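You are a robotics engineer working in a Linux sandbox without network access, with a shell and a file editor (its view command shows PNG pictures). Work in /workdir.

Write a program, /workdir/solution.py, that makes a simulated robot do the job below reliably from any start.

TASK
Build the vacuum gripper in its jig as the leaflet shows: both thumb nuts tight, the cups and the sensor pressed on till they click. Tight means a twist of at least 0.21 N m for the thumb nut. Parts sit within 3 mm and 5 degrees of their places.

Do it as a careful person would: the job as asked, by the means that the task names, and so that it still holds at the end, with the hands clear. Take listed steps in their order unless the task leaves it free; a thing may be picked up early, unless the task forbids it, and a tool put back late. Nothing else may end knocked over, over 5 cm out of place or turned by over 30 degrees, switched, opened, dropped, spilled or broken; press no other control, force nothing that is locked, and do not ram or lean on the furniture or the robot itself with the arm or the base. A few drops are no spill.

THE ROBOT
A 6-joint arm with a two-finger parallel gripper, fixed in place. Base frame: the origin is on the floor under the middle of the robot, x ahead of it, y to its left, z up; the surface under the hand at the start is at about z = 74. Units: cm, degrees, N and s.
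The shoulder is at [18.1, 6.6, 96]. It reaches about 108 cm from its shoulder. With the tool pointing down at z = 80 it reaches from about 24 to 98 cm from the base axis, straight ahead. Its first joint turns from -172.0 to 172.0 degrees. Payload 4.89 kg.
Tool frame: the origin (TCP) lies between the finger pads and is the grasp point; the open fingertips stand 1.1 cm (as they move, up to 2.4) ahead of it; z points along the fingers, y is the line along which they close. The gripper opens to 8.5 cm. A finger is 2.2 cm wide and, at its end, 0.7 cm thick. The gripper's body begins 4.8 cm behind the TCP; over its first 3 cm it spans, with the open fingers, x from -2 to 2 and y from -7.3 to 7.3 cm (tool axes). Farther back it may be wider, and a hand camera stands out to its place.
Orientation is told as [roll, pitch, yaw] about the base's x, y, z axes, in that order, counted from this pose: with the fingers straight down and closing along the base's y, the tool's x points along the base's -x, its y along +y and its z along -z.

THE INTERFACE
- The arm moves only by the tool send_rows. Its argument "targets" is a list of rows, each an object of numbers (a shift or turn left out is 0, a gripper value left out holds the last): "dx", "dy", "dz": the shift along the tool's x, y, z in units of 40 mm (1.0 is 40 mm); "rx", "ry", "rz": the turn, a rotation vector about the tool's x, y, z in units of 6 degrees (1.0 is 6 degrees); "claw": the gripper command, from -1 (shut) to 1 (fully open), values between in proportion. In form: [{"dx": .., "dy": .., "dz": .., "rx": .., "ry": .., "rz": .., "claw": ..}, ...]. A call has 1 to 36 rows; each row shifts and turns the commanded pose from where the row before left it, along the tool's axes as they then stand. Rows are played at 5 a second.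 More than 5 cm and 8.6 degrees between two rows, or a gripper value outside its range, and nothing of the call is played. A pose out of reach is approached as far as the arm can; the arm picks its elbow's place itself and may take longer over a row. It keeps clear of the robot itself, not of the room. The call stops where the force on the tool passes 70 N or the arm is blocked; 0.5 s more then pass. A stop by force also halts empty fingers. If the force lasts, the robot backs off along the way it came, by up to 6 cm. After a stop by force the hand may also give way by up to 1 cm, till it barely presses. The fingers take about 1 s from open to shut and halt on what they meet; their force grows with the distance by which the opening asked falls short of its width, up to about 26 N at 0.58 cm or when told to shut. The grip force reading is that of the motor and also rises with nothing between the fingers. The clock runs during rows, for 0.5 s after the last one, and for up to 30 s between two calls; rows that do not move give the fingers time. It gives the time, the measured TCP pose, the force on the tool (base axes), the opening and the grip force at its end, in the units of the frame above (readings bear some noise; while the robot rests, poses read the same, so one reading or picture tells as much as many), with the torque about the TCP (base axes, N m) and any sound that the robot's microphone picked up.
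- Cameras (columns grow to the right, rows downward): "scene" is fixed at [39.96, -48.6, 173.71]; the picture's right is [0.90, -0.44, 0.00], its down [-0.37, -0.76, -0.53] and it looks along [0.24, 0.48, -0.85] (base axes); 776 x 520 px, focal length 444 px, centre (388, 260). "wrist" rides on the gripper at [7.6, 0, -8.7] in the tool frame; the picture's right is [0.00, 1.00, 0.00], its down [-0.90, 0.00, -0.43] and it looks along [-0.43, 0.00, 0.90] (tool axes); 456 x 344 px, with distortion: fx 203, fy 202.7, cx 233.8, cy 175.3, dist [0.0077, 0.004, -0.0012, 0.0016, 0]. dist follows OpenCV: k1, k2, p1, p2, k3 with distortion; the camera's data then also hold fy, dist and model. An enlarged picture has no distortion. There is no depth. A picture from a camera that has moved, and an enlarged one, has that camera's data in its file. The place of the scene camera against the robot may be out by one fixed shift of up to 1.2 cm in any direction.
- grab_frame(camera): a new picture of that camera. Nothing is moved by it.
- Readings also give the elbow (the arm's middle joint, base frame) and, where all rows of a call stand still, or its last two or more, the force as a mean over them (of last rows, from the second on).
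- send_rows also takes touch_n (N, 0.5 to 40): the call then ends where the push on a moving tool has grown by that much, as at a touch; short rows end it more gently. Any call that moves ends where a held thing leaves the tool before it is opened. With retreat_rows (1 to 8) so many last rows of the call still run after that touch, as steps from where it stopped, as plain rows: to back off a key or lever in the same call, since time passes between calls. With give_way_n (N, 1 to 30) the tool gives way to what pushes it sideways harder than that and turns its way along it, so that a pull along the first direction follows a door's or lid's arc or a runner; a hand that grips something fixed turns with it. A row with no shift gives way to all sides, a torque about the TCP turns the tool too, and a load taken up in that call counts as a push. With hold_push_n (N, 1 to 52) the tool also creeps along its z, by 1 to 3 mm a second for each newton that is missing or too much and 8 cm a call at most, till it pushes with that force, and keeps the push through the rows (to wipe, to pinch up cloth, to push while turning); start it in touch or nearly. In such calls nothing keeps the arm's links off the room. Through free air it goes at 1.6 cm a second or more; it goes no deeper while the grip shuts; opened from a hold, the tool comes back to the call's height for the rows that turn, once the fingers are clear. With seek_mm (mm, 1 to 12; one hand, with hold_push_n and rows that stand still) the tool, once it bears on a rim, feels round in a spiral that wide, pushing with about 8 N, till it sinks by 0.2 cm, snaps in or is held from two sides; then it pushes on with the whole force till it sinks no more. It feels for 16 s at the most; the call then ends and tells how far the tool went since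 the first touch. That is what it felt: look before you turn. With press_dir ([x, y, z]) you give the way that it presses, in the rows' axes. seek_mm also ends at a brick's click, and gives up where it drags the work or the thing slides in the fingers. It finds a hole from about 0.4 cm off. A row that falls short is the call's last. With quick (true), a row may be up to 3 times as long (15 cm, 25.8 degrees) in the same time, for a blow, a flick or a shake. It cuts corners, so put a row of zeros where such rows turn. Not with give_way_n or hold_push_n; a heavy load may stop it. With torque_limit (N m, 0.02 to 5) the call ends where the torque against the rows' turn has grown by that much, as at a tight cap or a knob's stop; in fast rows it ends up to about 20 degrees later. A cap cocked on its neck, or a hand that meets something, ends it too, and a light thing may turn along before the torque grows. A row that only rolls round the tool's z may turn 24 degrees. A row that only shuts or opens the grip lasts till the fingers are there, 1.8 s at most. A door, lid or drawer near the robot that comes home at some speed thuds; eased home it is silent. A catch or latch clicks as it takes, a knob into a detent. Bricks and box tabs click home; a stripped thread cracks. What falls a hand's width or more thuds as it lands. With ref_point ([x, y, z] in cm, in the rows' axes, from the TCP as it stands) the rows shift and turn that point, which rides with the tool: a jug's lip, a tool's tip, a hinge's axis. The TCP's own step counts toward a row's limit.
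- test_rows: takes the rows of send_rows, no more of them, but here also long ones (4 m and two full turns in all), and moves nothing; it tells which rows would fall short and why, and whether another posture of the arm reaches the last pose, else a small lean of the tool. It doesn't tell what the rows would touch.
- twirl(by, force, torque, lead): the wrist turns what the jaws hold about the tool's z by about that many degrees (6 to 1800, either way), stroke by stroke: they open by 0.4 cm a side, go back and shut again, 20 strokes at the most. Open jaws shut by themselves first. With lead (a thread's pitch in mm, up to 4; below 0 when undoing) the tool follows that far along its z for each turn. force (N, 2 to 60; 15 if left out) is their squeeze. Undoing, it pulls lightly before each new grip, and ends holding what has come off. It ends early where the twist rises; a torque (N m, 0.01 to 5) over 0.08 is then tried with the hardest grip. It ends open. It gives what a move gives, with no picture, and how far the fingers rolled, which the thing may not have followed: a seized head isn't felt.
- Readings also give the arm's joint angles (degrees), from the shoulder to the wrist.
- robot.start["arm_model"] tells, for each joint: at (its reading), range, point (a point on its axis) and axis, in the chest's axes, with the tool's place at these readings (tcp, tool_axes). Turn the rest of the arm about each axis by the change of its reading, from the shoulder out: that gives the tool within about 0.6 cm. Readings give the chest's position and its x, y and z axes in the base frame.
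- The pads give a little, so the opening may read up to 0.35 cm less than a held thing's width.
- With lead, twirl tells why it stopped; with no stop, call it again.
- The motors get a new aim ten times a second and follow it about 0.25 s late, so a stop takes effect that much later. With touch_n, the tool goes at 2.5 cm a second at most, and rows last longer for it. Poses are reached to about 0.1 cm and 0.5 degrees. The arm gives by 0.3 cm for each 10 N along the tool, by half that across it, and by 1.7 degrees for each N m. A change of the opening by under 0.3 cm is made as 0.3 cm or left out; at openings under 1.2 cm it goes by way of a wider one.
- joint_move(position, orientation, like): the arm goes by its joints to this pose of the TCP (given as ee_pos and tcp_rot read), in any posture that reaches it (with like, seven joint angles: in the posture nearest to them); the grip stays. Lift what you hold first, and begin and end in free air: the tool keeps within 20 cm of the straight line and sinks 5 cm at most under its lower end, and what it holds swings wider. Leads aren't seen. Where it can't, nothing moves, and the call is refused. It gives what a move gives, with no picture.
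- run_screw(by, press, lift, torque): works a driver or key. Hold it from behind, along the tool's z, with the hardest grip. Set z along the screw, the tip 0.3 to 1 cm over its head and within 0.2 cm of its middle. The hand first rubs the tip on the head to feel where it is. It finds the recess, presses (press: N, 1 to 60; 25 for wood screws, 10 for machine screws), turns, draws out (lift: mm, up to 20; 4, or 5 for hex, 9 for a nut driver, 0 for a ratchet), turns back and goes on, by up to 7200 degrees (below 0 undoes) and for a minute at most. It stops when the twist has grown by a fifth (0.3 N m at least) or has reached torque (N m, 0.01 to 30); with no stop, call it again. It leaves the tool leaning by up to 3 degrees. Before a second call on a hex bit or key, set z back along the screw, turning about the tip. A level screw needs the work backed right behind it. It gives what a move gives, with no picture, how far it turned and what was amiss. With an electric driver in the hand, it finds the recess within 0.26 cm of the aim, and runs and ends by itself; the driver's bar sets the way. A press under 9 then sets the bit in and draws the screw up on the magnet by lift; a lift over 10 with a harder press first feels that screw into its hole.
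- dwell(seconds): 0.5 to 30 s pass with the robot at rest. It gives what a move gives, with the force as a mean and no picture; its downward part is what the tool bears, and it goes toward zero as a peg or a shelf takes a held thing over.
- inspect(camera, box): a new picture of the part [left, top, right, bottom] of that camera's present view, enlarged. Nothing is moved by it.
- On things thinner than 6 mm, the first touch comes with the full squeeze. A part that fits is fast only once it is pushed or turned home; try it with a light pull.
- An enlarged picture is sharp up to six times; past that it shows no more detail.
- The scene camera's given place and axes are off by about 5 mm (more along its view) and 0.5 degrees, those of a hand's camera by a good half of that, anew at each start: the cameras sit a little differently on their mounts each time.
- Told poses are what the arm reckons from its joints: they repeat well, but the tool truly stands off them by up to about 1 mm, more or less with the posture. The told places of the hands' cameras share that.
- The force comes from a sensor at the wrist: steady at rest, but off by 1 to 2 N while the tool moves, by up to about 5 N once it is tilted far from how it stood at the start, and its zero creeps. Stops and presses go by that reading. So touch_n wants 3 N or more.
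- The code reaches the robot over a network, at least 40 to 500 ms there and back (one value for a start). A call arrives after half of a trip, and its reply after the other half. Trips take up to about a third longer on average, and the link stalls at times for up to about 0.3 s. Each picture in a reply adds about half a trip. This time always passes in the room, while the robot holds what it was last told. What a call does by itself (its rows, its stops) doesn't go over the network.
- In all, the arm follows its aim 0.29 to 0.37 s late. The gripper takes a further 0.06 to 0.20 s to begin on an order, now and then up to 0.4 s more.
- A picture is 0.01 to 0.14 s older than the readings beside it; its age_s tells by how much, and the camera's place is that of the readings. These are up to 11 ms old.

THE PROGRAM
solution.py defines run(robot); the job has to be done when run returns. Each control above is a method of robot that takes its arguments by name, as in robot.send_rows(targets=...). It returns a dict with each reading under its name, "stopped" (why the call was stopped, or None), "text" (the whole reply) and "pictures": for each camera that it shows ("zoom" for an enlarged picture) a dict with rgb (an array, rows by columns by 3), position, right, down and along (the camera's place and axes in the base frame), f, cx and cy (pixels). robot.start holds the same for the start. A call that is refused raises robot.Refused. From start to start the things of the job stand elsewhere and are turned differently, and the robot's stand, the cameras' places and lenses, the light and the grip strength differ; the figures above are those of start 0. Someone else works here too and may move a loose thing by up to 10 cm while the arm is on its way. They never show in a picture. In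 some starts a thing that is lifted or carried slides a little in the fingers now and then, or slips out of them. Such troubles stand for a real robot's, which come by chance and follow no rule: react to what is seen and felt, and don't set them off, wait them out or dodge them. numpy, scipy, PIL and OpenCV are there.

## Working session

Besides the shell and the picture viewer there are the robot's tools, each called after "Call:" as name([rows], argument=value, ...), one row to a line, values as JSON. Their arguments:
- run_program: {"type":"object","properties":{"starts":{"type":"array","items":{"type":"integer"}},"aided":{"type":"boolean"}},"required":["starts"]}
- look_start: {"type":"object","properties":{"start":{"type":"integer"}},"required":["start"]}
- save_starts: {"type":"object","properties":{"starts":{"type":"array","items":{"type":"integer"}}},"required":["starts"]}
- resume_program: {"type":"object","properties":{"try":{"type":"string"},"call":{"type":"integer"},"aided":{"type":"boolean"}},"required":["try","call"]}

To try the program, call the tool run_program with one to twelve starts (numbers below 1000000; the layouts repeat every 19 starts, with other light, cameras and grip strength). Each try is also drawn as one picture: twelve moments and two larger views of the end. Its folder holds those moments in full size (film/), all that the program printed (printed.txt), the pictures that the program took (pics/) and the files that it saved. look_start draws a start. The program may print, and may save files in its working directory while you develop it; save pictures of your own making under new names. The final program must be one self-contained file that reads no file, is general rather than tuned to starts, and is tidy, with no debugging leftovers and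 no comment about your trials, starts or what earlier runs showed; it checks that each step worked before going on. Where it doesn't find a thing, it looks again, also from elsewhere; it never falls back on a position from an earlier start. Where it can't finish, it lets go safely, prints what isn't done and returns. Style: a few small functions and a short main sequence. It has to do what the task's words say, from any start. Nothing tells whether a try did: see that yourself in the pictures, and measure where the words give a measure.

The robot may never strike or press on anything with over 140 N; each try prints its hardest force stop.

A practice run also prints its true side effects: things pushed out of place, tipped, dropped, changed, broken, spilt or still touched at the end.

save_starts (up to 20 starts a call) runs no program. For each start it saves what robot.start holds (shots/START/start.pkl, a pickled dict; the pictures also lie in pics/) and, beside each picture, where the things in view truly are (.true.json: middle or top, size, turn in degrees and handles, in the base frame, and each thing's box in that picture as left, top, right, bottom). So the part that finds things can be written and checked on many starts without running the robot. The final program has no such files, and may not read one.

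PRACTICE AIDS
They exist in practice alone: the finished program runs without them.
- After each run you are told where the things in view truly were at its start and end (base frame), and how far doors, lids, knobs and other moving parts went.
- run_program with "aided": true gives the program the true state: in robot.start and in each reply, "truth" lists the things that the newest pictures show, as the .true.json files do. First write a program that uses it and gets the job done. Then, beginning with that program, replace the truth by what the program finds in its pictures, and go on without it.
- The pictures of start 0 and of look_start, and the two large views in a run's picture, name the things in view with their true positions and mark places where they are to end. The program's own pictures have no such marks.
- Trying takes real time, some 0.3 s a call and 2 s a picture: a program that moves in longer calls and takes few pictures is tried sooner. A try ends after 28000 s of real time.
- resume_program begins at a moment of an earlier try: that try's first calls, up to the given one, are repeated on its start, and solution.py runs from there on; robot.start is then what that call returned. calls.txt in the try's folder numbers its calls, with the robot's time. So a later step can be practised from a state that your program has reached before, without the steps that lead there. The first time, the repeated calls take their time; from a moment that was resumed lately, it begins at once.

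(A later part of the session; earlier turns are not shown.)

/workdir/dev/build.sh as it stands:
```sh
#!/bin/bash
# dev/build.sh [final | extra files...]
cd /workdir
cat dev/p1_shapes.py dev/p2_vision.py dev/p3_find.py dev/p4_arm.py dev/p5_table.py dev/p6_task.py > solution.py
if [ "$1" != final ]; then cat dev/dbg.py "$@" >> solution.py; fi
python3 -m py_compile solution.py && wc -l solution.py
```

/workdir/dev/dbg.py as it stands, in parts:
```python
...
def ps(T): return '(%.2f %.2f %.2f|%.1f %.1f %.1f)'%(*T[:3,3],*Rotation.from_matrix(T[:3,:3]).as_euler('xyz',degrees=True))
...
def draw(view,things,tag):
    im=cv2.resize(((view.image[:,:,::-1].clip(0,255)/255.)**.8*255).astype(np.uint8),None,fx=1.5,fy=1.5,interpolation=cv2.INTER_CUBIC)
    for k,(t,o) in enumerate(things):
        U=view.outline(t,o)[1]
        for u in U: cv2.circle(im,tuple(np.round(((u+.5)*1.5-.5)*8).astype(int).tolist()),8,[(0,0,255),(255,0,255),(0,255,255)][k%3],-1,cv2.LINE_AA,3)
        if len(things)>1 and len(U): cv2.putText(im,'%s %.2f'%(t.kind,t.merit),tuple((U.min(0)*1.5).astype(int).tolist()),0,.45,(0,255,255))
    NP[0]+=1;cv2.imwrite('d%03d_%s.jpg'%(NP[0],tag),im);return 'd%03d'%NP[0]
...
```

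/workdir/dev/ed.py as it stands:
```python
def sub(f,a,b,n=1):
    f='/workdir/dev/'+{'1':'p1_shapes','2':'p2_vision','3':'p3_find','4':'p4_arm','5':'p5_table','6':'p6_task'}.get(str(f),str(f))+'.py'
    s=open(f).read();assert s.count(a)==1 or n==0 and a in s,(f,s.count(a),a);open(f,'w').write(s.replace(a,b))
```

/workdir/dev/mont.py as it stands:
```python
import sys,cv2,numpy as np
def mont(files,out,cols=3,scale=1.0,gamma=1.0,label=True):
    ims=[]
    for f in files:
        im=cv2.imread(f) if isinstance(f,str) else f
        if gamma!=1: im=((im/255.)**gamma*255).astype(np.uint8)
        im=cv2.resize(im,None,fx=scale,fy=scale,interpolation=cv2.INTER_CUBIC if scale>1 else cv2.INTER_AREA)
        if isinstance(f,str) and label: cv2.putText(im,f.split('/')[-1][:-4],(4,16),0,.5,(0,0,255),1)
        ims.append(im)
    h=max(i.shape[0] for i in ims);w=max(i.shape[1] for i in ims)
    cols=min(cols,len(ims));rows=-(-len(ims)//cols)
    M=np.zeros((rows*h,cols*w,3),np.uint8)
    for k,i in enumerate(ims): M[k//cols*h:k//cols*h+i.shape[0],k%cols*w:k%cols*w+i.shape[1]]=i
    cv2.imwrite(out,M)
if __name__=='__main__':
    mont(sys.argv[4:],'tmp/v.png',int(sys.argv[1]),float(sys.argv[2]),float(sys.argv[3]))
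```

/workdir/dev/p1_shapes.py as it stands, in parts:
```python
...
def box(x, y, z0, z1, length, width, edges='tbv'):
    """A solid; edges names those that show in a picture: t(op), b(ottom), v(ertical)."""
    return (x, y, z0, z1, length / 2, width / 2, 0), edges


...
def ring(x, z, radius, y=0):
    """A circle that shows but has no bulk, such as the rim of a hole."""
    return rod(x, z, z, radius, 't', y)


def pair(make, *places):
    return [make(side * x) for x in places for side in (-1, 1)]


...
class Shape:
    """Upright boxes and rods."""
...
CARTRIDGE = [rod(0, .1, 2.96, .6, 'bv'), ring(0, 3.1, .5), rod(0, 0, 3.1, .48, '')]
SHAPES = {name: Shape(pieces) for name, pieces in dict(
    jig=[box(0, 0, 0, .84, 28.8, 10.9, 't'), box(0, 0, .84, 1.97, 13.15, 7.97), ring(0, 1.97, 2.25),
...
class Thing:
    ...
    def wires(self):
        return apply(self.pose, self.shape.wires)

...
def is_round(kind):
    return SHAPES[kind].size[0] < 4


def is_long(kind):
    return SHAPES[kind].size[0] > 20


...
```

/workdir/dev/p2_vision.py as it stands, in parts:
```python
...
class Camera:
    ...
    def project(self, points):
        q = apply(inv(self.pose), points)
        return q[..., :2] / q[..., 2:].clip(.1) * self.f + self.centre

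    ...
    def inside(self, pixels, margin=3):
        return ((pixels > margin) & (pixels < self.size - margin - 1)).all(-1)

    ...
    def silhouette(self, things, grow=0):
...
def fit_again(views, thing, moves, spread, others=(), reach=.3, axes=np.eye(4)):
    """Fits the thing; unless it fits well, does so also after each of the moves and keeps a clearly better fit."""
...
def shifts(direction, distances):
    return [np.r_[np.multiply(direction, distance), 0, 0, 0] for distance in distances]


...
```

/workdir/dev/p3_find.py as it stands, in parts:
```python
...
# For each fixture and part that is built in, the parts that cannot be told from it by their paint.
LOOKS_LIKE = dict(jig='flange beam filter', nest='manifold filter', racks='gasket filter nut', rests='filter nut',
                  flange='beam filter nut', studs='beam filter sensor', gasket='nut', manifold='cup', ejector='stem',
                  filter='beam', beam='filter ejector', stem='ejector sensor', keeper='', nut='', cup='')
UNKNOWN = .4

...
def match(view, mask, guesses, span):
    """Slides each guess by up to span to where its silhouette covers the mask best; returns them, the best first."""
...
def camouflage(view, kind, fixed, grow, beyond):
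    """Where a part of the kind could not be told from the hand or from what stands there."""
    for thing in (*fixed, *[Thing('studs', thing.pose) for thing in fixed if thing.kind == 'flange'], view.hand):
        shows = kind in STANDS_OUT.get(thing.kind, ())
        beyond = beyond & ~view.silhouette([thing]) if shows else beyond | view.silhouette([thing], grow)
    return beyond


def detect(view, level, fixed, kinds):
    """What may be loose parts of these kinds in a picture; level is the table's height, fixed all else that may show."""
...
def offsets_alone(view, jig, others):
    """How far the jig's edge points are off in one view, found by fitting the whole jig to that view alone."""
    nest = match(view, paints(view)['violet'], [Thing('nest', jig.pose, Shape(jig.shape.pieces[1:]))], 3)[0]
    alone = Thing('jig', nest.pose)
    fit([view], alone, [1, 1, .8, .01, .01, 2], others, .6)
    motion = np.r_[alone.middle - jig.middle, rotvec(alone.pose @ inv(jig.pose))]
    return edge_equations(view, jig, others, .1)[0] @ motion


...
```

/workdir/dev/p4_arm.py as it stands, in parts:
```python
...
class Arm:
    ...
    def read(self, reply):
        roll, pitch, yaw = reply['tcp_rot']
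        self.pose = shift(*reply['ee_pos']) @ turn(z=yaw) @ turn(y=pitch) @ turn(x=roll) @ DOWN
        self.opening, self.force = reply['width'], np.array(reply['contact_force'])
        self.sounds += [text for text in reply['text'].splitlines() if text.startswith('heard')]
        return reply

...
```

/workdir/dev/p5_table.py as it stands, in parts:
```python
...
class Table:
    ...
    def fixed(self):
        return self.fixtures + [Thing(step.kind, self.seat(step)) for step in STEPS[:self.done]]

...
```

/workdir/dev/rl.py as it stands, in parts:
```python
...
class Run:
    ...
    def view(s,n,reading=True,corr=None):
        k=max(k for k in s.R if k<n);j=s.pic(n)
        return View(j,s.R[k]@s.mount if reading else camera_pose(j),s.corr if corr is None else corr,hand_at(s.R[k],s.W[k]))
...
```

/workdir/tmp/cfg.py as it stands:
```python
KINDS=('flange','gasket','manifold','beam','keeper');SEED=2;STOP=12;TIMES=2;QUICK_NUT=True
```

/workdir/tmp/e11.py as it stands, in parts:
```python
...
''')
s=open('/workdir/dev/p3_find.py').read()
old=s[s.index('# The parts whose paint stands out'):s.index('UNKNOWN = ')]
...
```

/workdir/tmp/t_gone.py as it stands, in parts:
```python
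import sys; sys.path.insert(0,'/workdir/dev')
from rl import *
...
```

```bash
cd /workdir && cat > tmp/e12.py <<'EOF'
import sys; sys.path.insert(0,'/workdir/dev')
from ed import sub
s=open('/workdir/dev/p3_find.py').read()
old=s[s.index('LOOKS_LIKE = '):s.index('UNKNOWN = ')]
sub(3,old,'''LOOKS_LIKE = dict(jig='flange filter beam', nest='manifold filter', racks='gasket filter nut', rests='filter nut',
                  flange='filter beam nut', studs='filter beam sensor', gasket='nut', manifold='cup',
                  ejector='filter stem', filter='beam', stem='sensor')
''')
s=open('/workdir/dev/p3_find.py').read()
old=s[s.index("    for thing in (*fixed, *[Thing('studs'"):s.index('    return beyond')]
sub(3,old,'''    studs = [Thing('studs', thing.pose) for thing in fixed if thing.kind == 'flange']
    for thing in (fixed[0], Thing('nest', fixed[0].pose), *fixed[1:], *studs, view.hand):
        alike = thing.kind in (kind, 'leaflet', 'hand') or kind in LOOKS_LIKE.get(thing.kind, '')
        beyond = beyond | view.silhouette([thing], grow) if alike else beyond & ~view.silhouette([thing])
''')
sub(3,'''"""Where a part of the kind could not be told from the hand or from what stands there."""''','''"""Where a part of the kind could not be told from the hand or from what is fixed there, the jig first."""''')
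sub(3,"[Thing('nest', jig.pose, Shape(jig.shape.pieces[1:]))]","[Thing('nest', jig.pose)]")
s=open('/workdir/dev/p1_shapes.py').read()
old=s[s.index('SHAPES = {'):s.index('    racks=[')]
sub(1,old,'''NEST = [box(0, 0, .84, 1.97, 13.15, 7.97), ring(0, 1.97, 2.25), *pair(lambda x: box(x, 0, .84, 6.25, 1.55, 2.75), 10.08),
        *pair(lambda x: box(x, 0, 1.97, 2.57, 1.35, 4.07, 't'), 5.655), *pair(lambda x: ring(x, 2.68, .464), 5.73),
        *[piece for x in (-3.615, 3.615) for side in (-1, 1) for piece in
          (box(x, side * 3.21, 1.97, 2.57, 2.02, 1.255, 't'), ring(x, 2.68, .464, side * 3.286))]]
SHAPES = {name: Shape(pieces) for name, pieces in dict(
    jig=[box(0, 0, 0, .84, 28.8, 10.9, 't'), *NEST],
    nest=NEST,
''')
EOF
python3 tmp/e12.py; dev/build.sh; cat > tmp/t_fl.py <<'EOF'
import sys; sys.path.insert(0,'/workdir/tmp')
from t_gone import *
r=Run('015_start44'); ims=[]
i=[k for k,l in enumerate(r.lines) if 'DROPPED' in l][0]
for l in r.lines[i:]:
    m=re.match(r'\s*update d(\d+)',l)
    if m and r.D[int(m[1])] in r.P:
        v=r.view(r.D[int(m[1])])
        if not v.inside(v.project(np.array([81.4,-3.1,77])),30): continue
        f=detect(v,r.level,r.st['fixtures'],{'flange'}); print(m[1],[(ps(p.pose),round(p.merit,2)) for p in f]); ims.append(draw(v,[(p,[]) for p in f],1)[:340,:450])
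ims=(ims+ims)[:6]
cv2.imwrite('tmp/v.png',np.vstack([np.hstack([cv2.resize(i,(420,320)) for i in ims[:3]]),np.hstack([cv2.resize(i,(420,320)) for i in ims[3:]])]))
EOF
python3 tmp/t_fl.py
```

```text
1546 solution.py
027 [('(81.71 -3.07 75.94|-0.0 0.0 90.1)', np.float64(1.69))]
042 [('(81.76 -3.11 75.94|-0.0 -0.0 89.8)', np.float64(1.4))]
043 [('(81.73 -2.75 75.94|-0.0 0.0 89.8)', np.float64(1.4))]
044 []
045 [('(81.48 -2.77 75.94|-0.0 -0.0 91.1)', np.float64(1.28))]
```

```bash
cd /workdir && cat > tmp/e13.py <<'EOF'
import sys; sys.path.insert(0,'/workdir/dev')
from ed import sub
sub(5,'''            pitches = np.outer((0, -8, 8, -16, 16) if is_long(part.kind) else (0,), np.r_[0, 0, 0, part.pose[:3, 1]])
            lifts = shifts(sight / sight[2], np.arange(self.level - part.wires[:, 2].min(), 4, 1.2))
            fit_again(views, part, [lift + pitch for lift in lifts for pitch in pitches], [.5, .5, .6, 8, 8, 5], others, .5)
''','''            angles = (0,) if is_round(part.kind) else (0, -10, 10, -22, 22)
            tilts = {(0, 0, 0, *part.pose[:3, axis] * angle) for axis in (0, 1) for angle in angles}
            lifts = shifts(sight / sight[2], np.arange(self.level - part.wires[:, 2].min(), 4, 1.2))
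            fit_again(views, part, [lift + turned for lift in lifts for turned in tilts], [.5, .5, .6, 8, 8, 5], others, .5)
''')
EOF
python3 tmp/e13.py; echo "KINDS=('flange','gasket','manifold','beam','keeper');SEED=3;STOP=12;TIMES=2;QUICK_NUT=True" > tmp/cfg.py; dev/build.sh tmp/cfg.py dev/drop.py
```

```text
1610 solution.py
```

Call:
run_program(starts=[40,41,42,44], aided=true)

```text
start 40: the program ran to its end; ended at 387 s after 176 calls; force stops 0; side effects: none; picture: runs/017_start40/film.png
truly, at the start (base frame, cm): arm flange middle [53.0, -1.4, 78.5], turned 167.0 degrees; flat gasket middle [63.0, 18.5, 75.2], turned -90.0 degrees; vacuum manifold middle [67.6, 4.8, 75.3], turned -41.0 degrees; gripper beam middle [79.4, 8.9, 74.6], turned 92.0 degrees; keeper strip middle [80.0, -38.4, 75.3], turned -87.0 degrees; ejector cartridge middle [57.9, -34.8, 75.6], turned 23.0 degrees; filter cartridge middle [73.4, -27.0, 75.6], turned 135.0 degrees; ejector cartridge middle [46.7, -36.8, 75.6], turned -47.0 degrees; cup stem middle [46.5, -41.3, 76.2], turned -68.0 degrees; cup stem middle [59.3, -65.2, 76.2], turned -88.0 degrees; cup stem middle [82.5, -20.3, 76.2], turned -45.0 degrees; cup stem middle [45.6, -20.1, 76.2], turned 37.0 degrees; thumb nut middle [82.4, 29.3, 74.7], turned -57.0 degrees; thumb nut middle [67.9, 29.3, 74.7], turned 140.0 degrees; suction cup middle [74.4, -62.6, 75.2], turned 35.0 degrees; suction cup middle [57.5, -12.2, 75.2], turned -63.0 degrees
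truly, at the end (base frame, cm): arm flange middle [67.0, -18.0, 79.5], turned 90.0 degrees; flat gasket middle [56.1, -17.6, 75.4], turned -91.0 degrees; vacuum manifold middle [67.6, 4.8, 75.3], turned -41.0 degrees; gripper beam middle [79.4, 8.9, 74.6], turned 92.0 degrees; keeper strip middle [80.0, -38.4, 75.3], turned -87.0 degrees; ejector cartridge middle [57.9, -34.8, 75.6], turned 23.0 degrees; filter cartridge middle [73.4, -27.0, 75.6], turned 135.0 degrees; ejector cartridge middle [46.7, -36.8, 75.6], turned -47.0 degrees; cup stem middle [46.5, -41.3, 76.2], turned -68.0 degrees; cup stem middle [59.3, -65.2, 76.2], turned -88.0 degrees; cup stem middle [82.5, -20.3, 76.2], turned -45.0 degrees; cup stem middle [45.6, -20.1, 76.2], turned 37.0 degrees; thumb nut middle [82.4, 29.3, 74.7], turned -57.0 degrees; thumb nut middle [67.9, 29.3, 74.7], turned 140.0 degrees; suction cup middle [74.4, -62.6, 75.2], turned 35.0 degrees; suction cup middle [57.5, -12.1, 75.2], turned -63.0 degrees
Trying again: test drop.
Trying again: test drop.
Trying again: test drop.
Stopped: no gasket is to be found. Not built in: gasket, manifold, ejector, filter, ejector, beam, stem, stem, stem, stem, keeper, nut, nut, cup, cup, cup, cup, sensor

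start 41: the program ran to its end; ended at 248 s after 132 calls; force stops 0; side effects: none; picture: runs/017_start41/film.png
truly, at the start (base frame, cm): arm flange middle [77.7, 42.8, 78.5], turned 19.0 degrees; flat gasket middle [68.0, 28.5, 75.2], turned -90.0 degrees; vacuum manifold middle [44.7, 11.3, 75.3], turned -110.0 degrees; gripper beam middle [91.9, 21.4, 74.6], turned -106.0 degrees; keeper strip middle [83.6, -28.2, 75.3], turned -81.0 degrees; ejector cartridge middle [52.9, -9.1, 75.6], turned -90.0 degrees; filter cartridge middle [61.8, -45.6, 75.6], turned 84.0 degrees; ejector cartridge middle [55.6, -35.1, 75.6], turned -120.0 degrees; cup stem middle [73.9, -55.6, 76.2], turned 96.0 degrees; cup stem middle [57.7, -47.5, 76.2], turned 133.0 degrees; cup stem middle [72.1, -41.6, 76.2], turned -80.0 degrees; cup stem middle [57.0, -30.0, 76.2], turned -18.0 degrees; thumb nut middle [62.4, 0.5, 74.7], turned -110.0 degrees; thumb nut middle [52.7, 1.7, 74.7], turned -126.0 degrees; suction cup middle [44.5, -33.7, 75.2], turned -70.0 degrees; suction cup middle [60.1, -17.9, 75.2], turned -24.0 degrees
truly, at the end (base frame, cm): arm flange middle [72.0, -8.0, 79.5], turned 90.0 degrees; flat gasket middle [61.2, 3.6, 75.2], turned -89.0 degrees; vacuum manifold middle [44.7, 11.3, 75.3], turned -110.0 degrees; gripper beam middle [91.9, 21.4, 74.6], turned -106.0 degrees; keeper strip middle [83.6, -28.2, 75.3], turned -81.0 degrees; ejector cartridge middle [52.9, -9.1, 75.6], turned -90.0 degrees; filter cartridge middle [61.8, -45.6, 75.6], turned 84.0 degrees; ejector cartridge middle [55.6, -35.1, 75.6], turned -120.0 degrees; cup stem middle [73.9, -55.6, 76.2], turned 96.0 degrees; cup stem middle [57.7, -47.5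, 76.2], turned 133.0 degrees; cup stem middle [72.1, -41.6, 76.2], turned -80.0 degrees; cup stem middle [57.0, -30.0, 76.2], turned -18.0 degrees; thumb nut middle [62.3, 0.5, 74.7], turned -112.0 degrees; thumb nut middle [52.7, 1.7, 74.7], turned -126.0 degrees; suction cup middle [44.5, -33.7, 75.2], turned -70.0 degrees; suction cup middle [60.1, -17.9, 75.2], turned -24.0 degrees
Trying again: test drop.
Stopped: no gasket is to be found. Not built in: gasket, manifold, ejector, filter, ejector, beam, stem, stem, stem, stem, keeper, nut, nut, cup, cup, cup, cup, sensor

start 42: the program ran to its end; ended at 958 s after 347 calls; force stops 0; side effects: none; picture: runs/017_start42/film.png
truly, at the start (base frame, cm): arm flange middle [63.8, 5.3, 78.5], turned 8.0 degrees; flat gasket middle [73.2, 48.3, 75.2], turned -93.0 degrees; vacuum manifold middle [51.5, 10.6, 75.3], turned -78.0 degrees; gripper beam middle [86.4, 37.6, 74.6], turned -175.0 degrees; keeper strip middle [89.8, -9.7, 75.3], turned -89.0 degrees; ejector cartridge middle [61.0, -26.7, 75.6], turned -106.0 degrees; filter cartridge middle [85.5, -1.4, 75.6], turned 70.0 degrees; ejector cartridge middle [85.5, 22.6, 75.6], turned -141.0 degrees; cup stem middle [91.7, 7.5, 76.2], turned -163.0 degrees; cup stem middle [67.1, -8.0, 76.2], turned 168.0 degrees; cup stem middle [58.0, -8.6, 76.2], turned -4.0 degrees; cup stem middle [59.8, -20.8, 76.2], turned 105.0 degrees; thumb nut middle [82.6, 49.5, 74.7], turned -171.0 degrees; thumb nut middle [62.6, 39.2, 74.7], turned 34.0 degrees; suction cup middle [65.6, -24.8, 75.2], turned -71.0 degrees; suction cup middle [53.4, -0.4, 75.2], turned -2.0 degrees
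truly, at the end (base frame, cm): arm flange middle [77.0, 12.0, 79.5], turned 90.0 degrees; flat gasket middle [71.2, 12.2, 75.5], turned -88.0 degrees; vacuum manifold middle [51.5, 10.6, 75.3], turned -78.0 degrees; gripper beam middle [86.4, 37.6, 74.6], turned -175.0 degrees; keeper strip middle [89.8, -9.7, 75.3], turned -89.0 degrees; ejector cartridge middle [61.0, -26.7, 75.6], turned -106.0 degrees; filter cartridge middle [85.5, -1.4, 75.6], turned 70.0 degrees; ejector cartridge middle [85.5, 22.6, 75.6], turned -141.0 degrees; cup stem middle [91.7, 7.5, 76.2], turned -163.0 degrees; cup stem middle [67.1, -8.0, 76.2], turned 168.0 degrees; cup stem middle [58.0, -8.6, 76.2], turned -4.0 degrees; cup stem middle [59.8, -20.8, 76.2], turned 105.0 degrees; thumb nut middle [82.6, 49.5, 74.7], turned -171.0 degrees; thumb nut middle [62.6, 39.2, 74.7], turned 34.0 degrees; suction cup middle [65.6, -24.8, 75.2], turned -71.0 degrees; suction cup middle [53.4, -0.4, 75.2], turned -2.0 degrees
Trying again: test drop.
Trying again: test drop.
Trying again: the fingers missed the flange.
Trying again: the fingers missed the flange.
Trying again: the fingers missed the flange.
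Trying again: the fingers missed the flange.
Trying again: the fingers missed the flange.
Trying again: test drop.
Trying again: test drop.
Trying again: there is no room to take the gasket.
Trying again: there is no room to take the gasket.
Trying again: there is no room to take the gasket.
Trying again: there is no room to take the gasket.
Trying again: there is no room to take the gasket.
Trying again: there is no room to take the gasket.
Trying again: there is no room to take the gasket.
Trying again: there is no room to take the gasket.
Trying again: there is no room to take the gasket.
Trying again: there is no room to take the gasket.
Trying again: there is no room to take the gasket.
Trying again: there is no room to take the gasket.
Stopped: the gasket could not be built in. Not built in: gasket, manifold, ejector, filter, ejector, beam, stem, stem, stem, stem, keeper, nut, nut, cup, cup, cup, cup, sensor

start 44: the program ran to its end; ended at 320 s after 161 calls; force stops 0; side effects: none; picture: runs/017_start44/film.png
truly, at the start (base frame, cm): arm flange middle [72.8, 8.6, 78.5], turned -119.0 degrees; flat gasket middle [78.0, 33.5, 75.2], turned -90.0 degrees; vacuum manifold middle [68.6, 20.8, 75.3], turned 145.0 degrees; gripper beam middle [89.5, 18.3, 74.6], turned -78.0 degrees; keeper strip middle [94.9, -23.8, 75.3], turned -96.0 degrees; ejector cartridge middle [69.2, -12.0, 75.6], turned 103.0 degrees; filter cartridge middle [64.5, -24.7, 75.6], turned 31.0 degrees; ejector cartridge middle [59.8, -21.2, 75.6], turned 25.0 degrees; cup stem middle [75.9, -28.9, 76.2], turned 15.0 degrees; cup stem middle [71.1, -20.2, 76.2], turned 166.0 degrees; cup stem middle [62.3, -13.4, 76.2], turned 154.0 degrees; cup stem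 middle [79.3, -43.6, 76.2], turned -162.0 degrees; thumb nut middle [81.0, 46.9, 74.7], turned 79.0 degrees; thumb nut middle [79.1, 22.7, 74.7], turned -45.0 degrees; suction cup middle [64.9, -6.3, 75.2], turned -135.0 degrees; suction cup middle [64.3, -0.7, 75.2], turned -78.0 degrees
truly, at the end (base frame, cm): arm flange middle [82.0, -3.0, 79.5], turned -90.0 degrees; gripper beam middle [89.5, 18.3, 74.6], turned -78.0 degrees; keeper strip middle [94.9, -23.8, 75.3], turned -96.0 degrees; ejector cartridge middle [69.2, -12.0, 75.6], turned 103.0 degrees; filter cartridge middle [64.5, -24.7, 75.6], turned 31.0 degrees; ejector cartridge middle [59.8, -21.2, 75.6], turned 25.0 degrees; cup stem middle [75.9, -28.9, 76.2], turned 15.0 degrees; cup stem middle [71.1, -20.2, 76.2], turned 166.0 degrees; cup stem middle [62.3, -13.4, 76.2], turned 154.0 degrees; cup stem middle [79.3, -43.6, 76.2], turned -162.0 degrees; suction cup middle [64.9, -6.3, 75.2], turned -135.0 degrees; suction cup middle [64.3, -0.7, 75.2], turned -78.0 degrees; suction cup middle [88.4, -43.2, 75.2], turned -60.0 degrees; suction cup middle [72.4, -39.8, 75.2], turned -21.0 degrees; part sensor middle [72.2, -25.2, 75.6], turned -26.0 degrees
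Trying again: test drop.
Trying again: test drop.
Trying again: test drop.
Stopped: no gasket is to be found. Not built in: gasket, manifold, ejector, filter, ejector, beam, stem, stem, stem, stem, keeper, nut, nut, cup, cup, cup, cup, sensor
```

```bash
cd /workdir && dev/build.sh; for d in runs/017_*; do echo "== $d"; grep -E 'DROPPED|RESULT FAILED|^ *truth' $d/log.txt | awk '/DROPPED/{printf "\n%s %s %s %s %s ->", $2,$3,$6,$7,$8; n=0} /truth/{if(n++==0){$1="";$2=""; printf "%s", $0}} /FAILED/{printf " FAILED"}'; echo; done
```

```text
1547 solution.py
== runs/017_start40

flange carry (66.97 -18.10 81.52|0.4 ->  [([67.0, -18.0, 79.5], 0, 90.0)]
gasket carry (59.58 9.76 80.67|-0.1 ->  [([60.9, 14.7, 75.0], 10, -75.0)]
gasket carry (56.02 -17.95 88.30|-0.1 ->  [([56.1, -17.6, 75.4], 15, -91.0)] FAILED
== runs/017_start41

gasket carry (60.91 -1.53 81.58|-0.2 ->  [([61.2, 3.6, 75.2], 13, -89.0)] FAILED
== runs/017_start42

flange carry (64.67 7.60 79.30|-0.1 ->  [([64.3, 6.5, 78.5], 0, 24.0)]
flange settle (77.07 11.92 79.82|0.6 ->  [([77.0, 11.4, 80.2], 10, 90.0)]
gasket carry (65.99 18.34 79.78|0.0 ->  [([65.9, 23.5, 74.2], 0, -91.0)]
gasket carry (74.15 12.02 88.20|-0.1 ->  [([71.2, 12.2, 75.5], 33, -88.0)] FAILED
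== runs/017_start44

flange carry (73.66 -2.97 83.52|0.0 ->  [([71.1, -3.1, 78.5], 0, -89.0)]
flange settle (82.02 -2.92 79.80|0.0 ->  [([82.0, -3.0, 79.5], 0, -90.0)]
gasket settle (82.05 -3.05 86.04|-0.1 ->  [([82.0, -3.0, 83.1], 13, -90.0)] FAILED
```

```bash
cd /workdir && for s in 40 41 44; do n=$(grep -n DROPPED runs/017_start$s/log.txt | tail -1 | cut -d: -f1); sed -n "$n,\$p" runs/017_start$s/log.txt | grep -E 'update|seen_at_seat g|examine' | cut -c1-150 | head -4; done; f() { n=$(grep -n DROPPED runs/017_start$1/log.txt | tail -1 | cut -d: -f1); sed -n "$n,\$p" runs/017_start$1/log.txt | grep -o 'update d[0-9]*' | sed -n "$2p" | cut -d' ' -f2; }; python3 dev/mont.py 2 .85 1 runs/017_start40/$(f 40 1)* runs/017_start41/$(f 41 1)* runs/017_start42/$(f 42 2)* runs/017_start44/$(f 44 1)*
```

```text
  update d045 + cup(58.46 -25.68 74.06|-0.0 -0.0 -0.0) m1.97 stem(45.62 -20.06 74.03|0.0 0.0 -0.0) m1.92 sensor(52.40 -17.13 74.06|0.0 -0.0 -0.0) m1.7
   fit seen_at_seat gasket 0.60 d [-0.   -0.03 -0.2 ] [-0.2  0.  -0.1] (67.01 -18.01 77.26|0.0 0.2 89.8) d047
   fit seen_at_seat gasket 0.66 d [-0.   -0.   -0.22] [-0.1  0.  -0.1] (67.01 -18.00 77.24|0.0 0.1 89.8) d049
 > examine  flange(66.92 -18.07 76.06|0.0 0.0 89.9) m1.55 t225 r232
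  update d032 + cup(64.17 -8.79 74.01|-0.0 0.0 0.0) m1.98 ejector(52.81 -9.02 74.01|0.0 0.0 -0.0) m1.97 gasket(61.24 3.89 74.01|-0.0 0.0 91.6) m1.59 -
   fit seen_at_seat gasket 0.60 d [-0.    0.03 -0.22] [ 0.4  0.  -0. ] (71.86 -7.92 77.19|0.0 -0.4 89.7) d034
   fit seen_at_seat gasket 0.48 d [-0.03 -0.01 -0.28] [ 0.1 -0.  -0.1] (71.91 -7.94 77.13|-0.0 -0.1 89.8) d036
 > examine  gasket(61.24 3.89 74.01|-0.0 0.0 91.6) m1.59 -88.36 t140 r139
  update d045 +  - 
   fit seen_at_seat gasket 0.43 d [-0.   -0.    5.49] [-0.   0.  -0.1] (82.01 -2.98 82.85|0.0 0.0 89.9) d047
   fit seen_at_seat gasket 0.52 d [0.   0.04 5.25] [-0.3  0.   0. ] (82.01 -2.93 82.61|0.0 0.3 89.9) d049
 > examine  filter(54.08 51.85 73.97|0.0 -0.0 -0.0) m1.19 t188 r199
```

View /workdir/tmp/v.png

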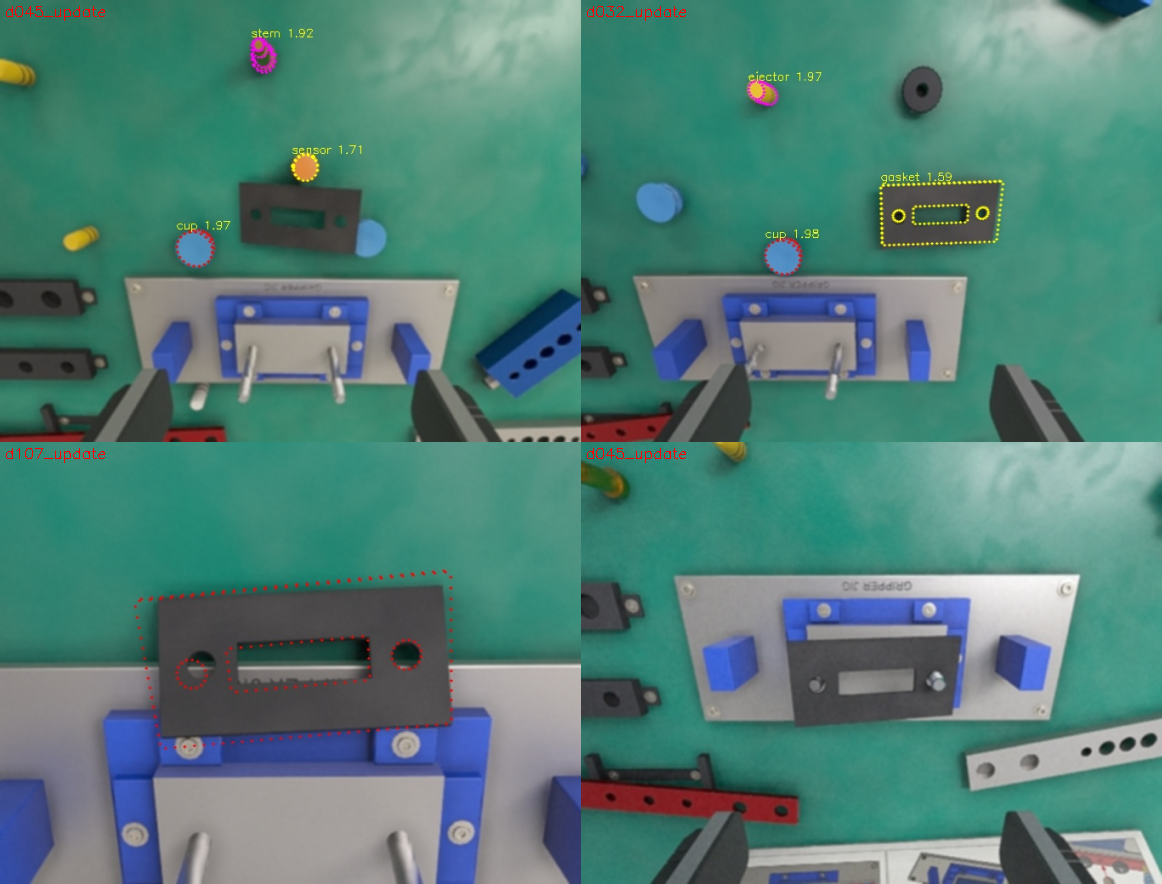

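```bash
cd /workdir && for s in 40 41; do n=$(grep -n DROPPED runs/017_start$s/log.txt | tail -1 | cut -d: -f1); sed -n "$n,\$p" runs/017_start$s/log.txt | grep -v -E '^ *\. |truth|shows_p|stack|seat' | cut -c1-330 | head -12; done
```

```text
  DROPPED gasket carry row 0 (56.02 -17.95 88.30|-0.1 0.2 -90.2)
 !! line_up Setback('test drop')
 > recover  t205 r212
  update d045 + cup(58.46 -25.68 74.06|-0.0 -0.0 -0.0) m1.97 stem(45.62 -20.06 74.03|0.0 0.0 -0.0) m1.92 sensor(52.40 -17.13 74.06|0.0 -0.0 -0.0) m1.71 - 
 > finish_in_place  gasket@0 t212 r219
 < finish_in_place False
 > examine  flange(66.92 -18.07 76.06|0.0 0.0 89.9) m1.55 t225 r232
  update d050 + filter(73.45 -26.98 74.06|0.0 -0.0 -0.0) m1.81 - 
  update d051 + ejector(46.74 -36.74 74.06|-0.0 -0.0 0.0) m1.92 - 
 < examine None 
 > survey  7 34 t235 r242
  update d052 + ejector(46.73 -36.70 74.06|-0.0 0.0 0.0) m1.93 ejector(57.91 -34.73 74.06|0.0 -0.0 -0.0) m1.92 cup(57.68 -52.24 74.06|-0.0 -0.0 -0.0) m1.91 stem(59.43 -65.19 74.03|0.0 -0.0 0.0) m1.80 - 
  DROPPED gasket carry row 5 (60.91 -1.53 81.58|-0.2 -0.1 89.9)
 !! line_up Setback('test drop')
 > recover  t122 r119
  update d032 + cup(64.17 -8.79 74.01|-0.0 0.0 0.0) m1.98 ejector(52.81 -9.02 74.01|0.0 0.0 -0.0) m1.97 gasket(61.24 3.89 74.01|-0.0 0.0 91.6) m1.59 - 
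 > finish_in_place  gasket@0 t128 r125
 < finish_in_place False
 < plan_grasp G(61.24 3.89 76.27|0.0 -0.0 -88.4) o6.1 True s0.72
 > examine  gasket(61.24 3.89 74.01|-0.0 0.0 91.6) m1.59 -88.36 t140 r139
  update d037 +  - 
  update d038 + gasket(61.16 3.63 74.01|-0.0 -0.0 91.1) m1.59 - 
 < examine None 
 < plan_grasp G(61.16 3.63 76.27|0.0 -0.0 -88.9) o6.1 True s0.81
```

```bash
cd /workdir && for d in runs/01[1-7]_*; do [ -f $d/log.txt ] || continue; awk -v D=$(basename $d) '/fit sight_load|fit take/ && inTake{n++} /> take/{inTake=1} /< take|!! take/{inTake=0} /^ *\. /{prev=cur; cur=$0} /!! .*(slipped|slid in|left the tool)/ && !/recover/{split(prev,a,"[(|]"); split(cur,b,"[(|]"); match(cur,/w[0-9.]+/); print D, $2, substr($0,index($0,"Setback")+9,28), "from", a[2], "to", b[2], substr(cur,RSTART,RLENGTH), (match(cur,/row [0-9]+/)?substr(cur,RSTART,RLENGTH):"")} END{print D, n, "takes"}' $d/log.txt; done | grep -v 'the arm was stopped' | cut -c1-150
```

```text
011_start1 line_up the stem has slid in the fin from 60.69 9.81 79.87 to 72.00 13.96 87.30 w1.15 
011_start1 line_up the nut slipped out') from 73.35 47.18 78.70 to 72.35 10.10 91.73 w0.00 row 16
011_start1 17 takes
011_start10 line_up the cup has slid in the fing from 58.99 5.77 79.31 to 77.09 10.12 90.19 w2.59 
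011_start10 line_up the cup has slid in the fing from 64.13 9.77 79.26 to 77.11 10.23 90.12 w2.59 
011_start10 line_up the cup has slid in the fing from 63.94 9.84 79.30 to 77.14 10.03 90.25 w2.59 
011_start10 22 takes
011_start2 7 takes
011_start3 line_up the filter has slid in the f from 61.91 -45.55 80.53 to 72.07 -7.94 86.86 w1.20 
011_start3 line_up the stem has slid in the fin from 57.06 -30.01 79.93 to 72.08 -20.03 87.45 w1.20 
011_start3 line_up the nut has slid in the fing from 52.81 1.77 78.82 to 72.11 -11.42 88.63 w2.75 
011_start3 line_up the cup has slid in the fing from 44.61 -33.65 79.33 to 72.20 -16.32 90.34 w2.53 
011_start3 24 takes
012_start19 put_down the keeper slipped') from 48.65 3.85 78.60 to 48.76 3.63 76.51 w0.60 row 8
012_start19 13 takes
012_start26 take the keeper slipped') from 85.41 -29.52 76.81 to 85.42 -29.52 78.77 w0.61 
012_start26 15 takes
012_start30 line_up the stem slipped') from 62.08 -22.58 79.99 to 68.20 -13.01 84.01 w0.00 row 8
012_start30 line_up the stem slipped') from 75.77 -0.80 79.96 to 76.27 -0.82 87.50 w0.00 row 5
012_start30 12 takes
012_start36 line_up the gasket slipped') from 77.04 7.19 87.73 to 77.02 7.14 86.17 w2.04 row 2
012_start36 line_up the filter slipped') from 76.79 -39.55 80.52 to 70.57 -23.61 84.47 w0.00 row 10
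012_start36 line_up the cup has slid in the fing from 66.01 -1.11 79.38 to 77.05 -1.05 90.36 w2.35 
012_start36 line_up the cup has slid in the fing from 66.11 15.34 79.34 to 77.06 15.29 90.25 w2.44 
012_start36 24 takes
013_start19 line_up the beam slipped') from 82.02 23.86 78.40 to 82.42 14.79 80.48 w0.00 row 5
013_start19 41 takes
013_start26 50 takes
013_start30 line_up the flange slipped') from 77.53 2.85 79.35 to 75.98 7.06 79.47 w3.76 row 9
013_start30 line_up the stem has slid in the fin from 76.22 -5.19 79.91 to 87.26 -4.88 87.46 w0.80 
013_start30 line_up the nut slipped') from 70.30 33.10 78.72 to 75.32 8.08 78.84 w0.00 row 13
013_start30 65 takes
013_start5 51 takes
014_start38 21 takes
014_start39 21 takes
014_start45 2 takes
014_start55 take the cup slipped') from 52.39 6.71 77.39 to 52.39 6.73 79.35 w1.80 
014_start55 21 takes
015_start40 put_down the gasket slipped') from 54.06 10.49 78.51 to 53.99 10.41 76.99 w2.88 row 6
015_start40 3 takes
015_start41 4 takes
015_start42 3 takes
015_start44 1 takes
017_start40 4 takes
017_start41 2 takes
017_start42 5 takes
017_start44 3 takes
```

```bash
cd /workdir && sed -n '/DROPPED flange settle/,/> do *gasket/p' runs/017_start42/log.txt | grep -B4 -E 'missed|< take' | grep -v -E 'plan_grasp|!!' | cut -c1-130 | head -16;  sed -n '/DROPPED flange settle/,/> do *gasket/p' runs/017_start42/log.txt | grep -E 'fit measure|truth' | cut -c1-130 | uniq | head -12
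```

```text
  . 78 (77.07 11.26 84.30|-0.4 -0.2 89.6) F[-0.2  0.2  0. ] w6.12 t162.9 
  . 79 (77.08 11.27 81.18|0.1 0.1 90.1) F[0.5 0.4 0.2] w6.12 t164.9 
  . 80 (77.07 11.27 81.18|0.1 0.1 90.1) F[0.5 0.4 0.7] w0.00 t166.9 
  . 81 (77.07 11.27 81.17|0.1 0.1 90.1) F[0.3 0.6 0.6] w6.07 t168.8 
--
  . 94 (77.11 12.75 84.05|0.1 0.1 89.4) F[ 0.2  0.2 -0.1] w6.07 t210.9 
  . 95 (77.11 12.83 80.80|0.2 0.0 90.0) F[0.1 0.4 1. ] w6.07 t212.9 
  . 96 (77.14 12.82 80.81|0.1 -0.1 90.0) F[0.3 0.3 0.1] w0.00 t214.9 
  . 97 (77.14 12.82 80.81|0.1 -0.1 90.0) F[0.4 0.3 0. ] w6.12 t217.0 
--
  . 110 (77.07 9.78 84.64|0.1 -0.0 89.6) F[ 0.1  0.6 -0.1] w6.12 t255.6 
  . 111 (77.11 9.80 81.31|0.1 0.1 90.0) F[0.  0.5 0.4] w6.12 t257.6 
  . 112 (77.10 9.80 81.31|0.1 0.1 90.0) F[-0.4  0.8  0.6] w0.23 t259.6 
  . 113 (77.11 9.80 81.32|0.1 0.1 90.0) F[0.  0.6 0.5] w6.16 t261.3 
--
  . 126 (77.12 11.27 84.32|0.2 0.3 -89.6) F[ 0.5  0.2 -0.4] w6.12 t300.9 
  truth flange [([77.0, 11.4, 80.2], 10, 90.0)]
  fit measure flange 0.61 d [ 0.01  0.03 -0.08] [-0.6  0.5  0.3] (77.05 10.81 75.87|0.5 0.6 89.8) d041
  fit measure flange 0.93 d [-0.01  0.42 -0.09] [-9.3 -0.3  0.1] (77.07 10.51 75.85|0.1 10.0 89.8) d042
  fit measure flange 0.96 d [-0.   -0.01 -0.03] [ 0.5 -0.   0.1] (77.08 10.54 75.81|0.1 9.5 89.9) d043
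  truth flange [([77.0, 11.4, 80.2], 10, 90.0)]
  fit measure flange 0.62 d [-0.02  0.05  0.01] [-0.8 -0.2  0.6] (77.09 10.81 75.96|-0.2 0.8 89.9) d050
  fit measure flange 0.92 d [-0.01  0.41 -0.15] [-9.1  0.1 -0.2] (77.08 10.51 75.87|-0.1 9.9 89.7) d051
  fit measure flange 0.94 d [-0.    0.02 -0.09] [ 0.5  0.1 -0. ] (77.07 10.57 75.78|-0.1 9.4 89.7) d052
  truth flange [([77.0, 11.4, 80.2], 10, 90.0)]
  fit measure flange 0.57 d [0.05 0.07 0.04] [ 0.   0.8 -0. ] (77.03 10.89 75.99|0.8 -0.0 89.6) d059
  fit measure flange 0.80 d [ 0.01  0.37 -0.22] [-9.9 -0.7  0.2] (77.10 10.50 75.83|0.0 9.8 89.8) d060
  fit measure flange 0.83 d [-0.    0.   -0.05] [ 0.5  0.  -0. ] (77.10 10.54 75.78|0.1 9.4 89.7) d061
```

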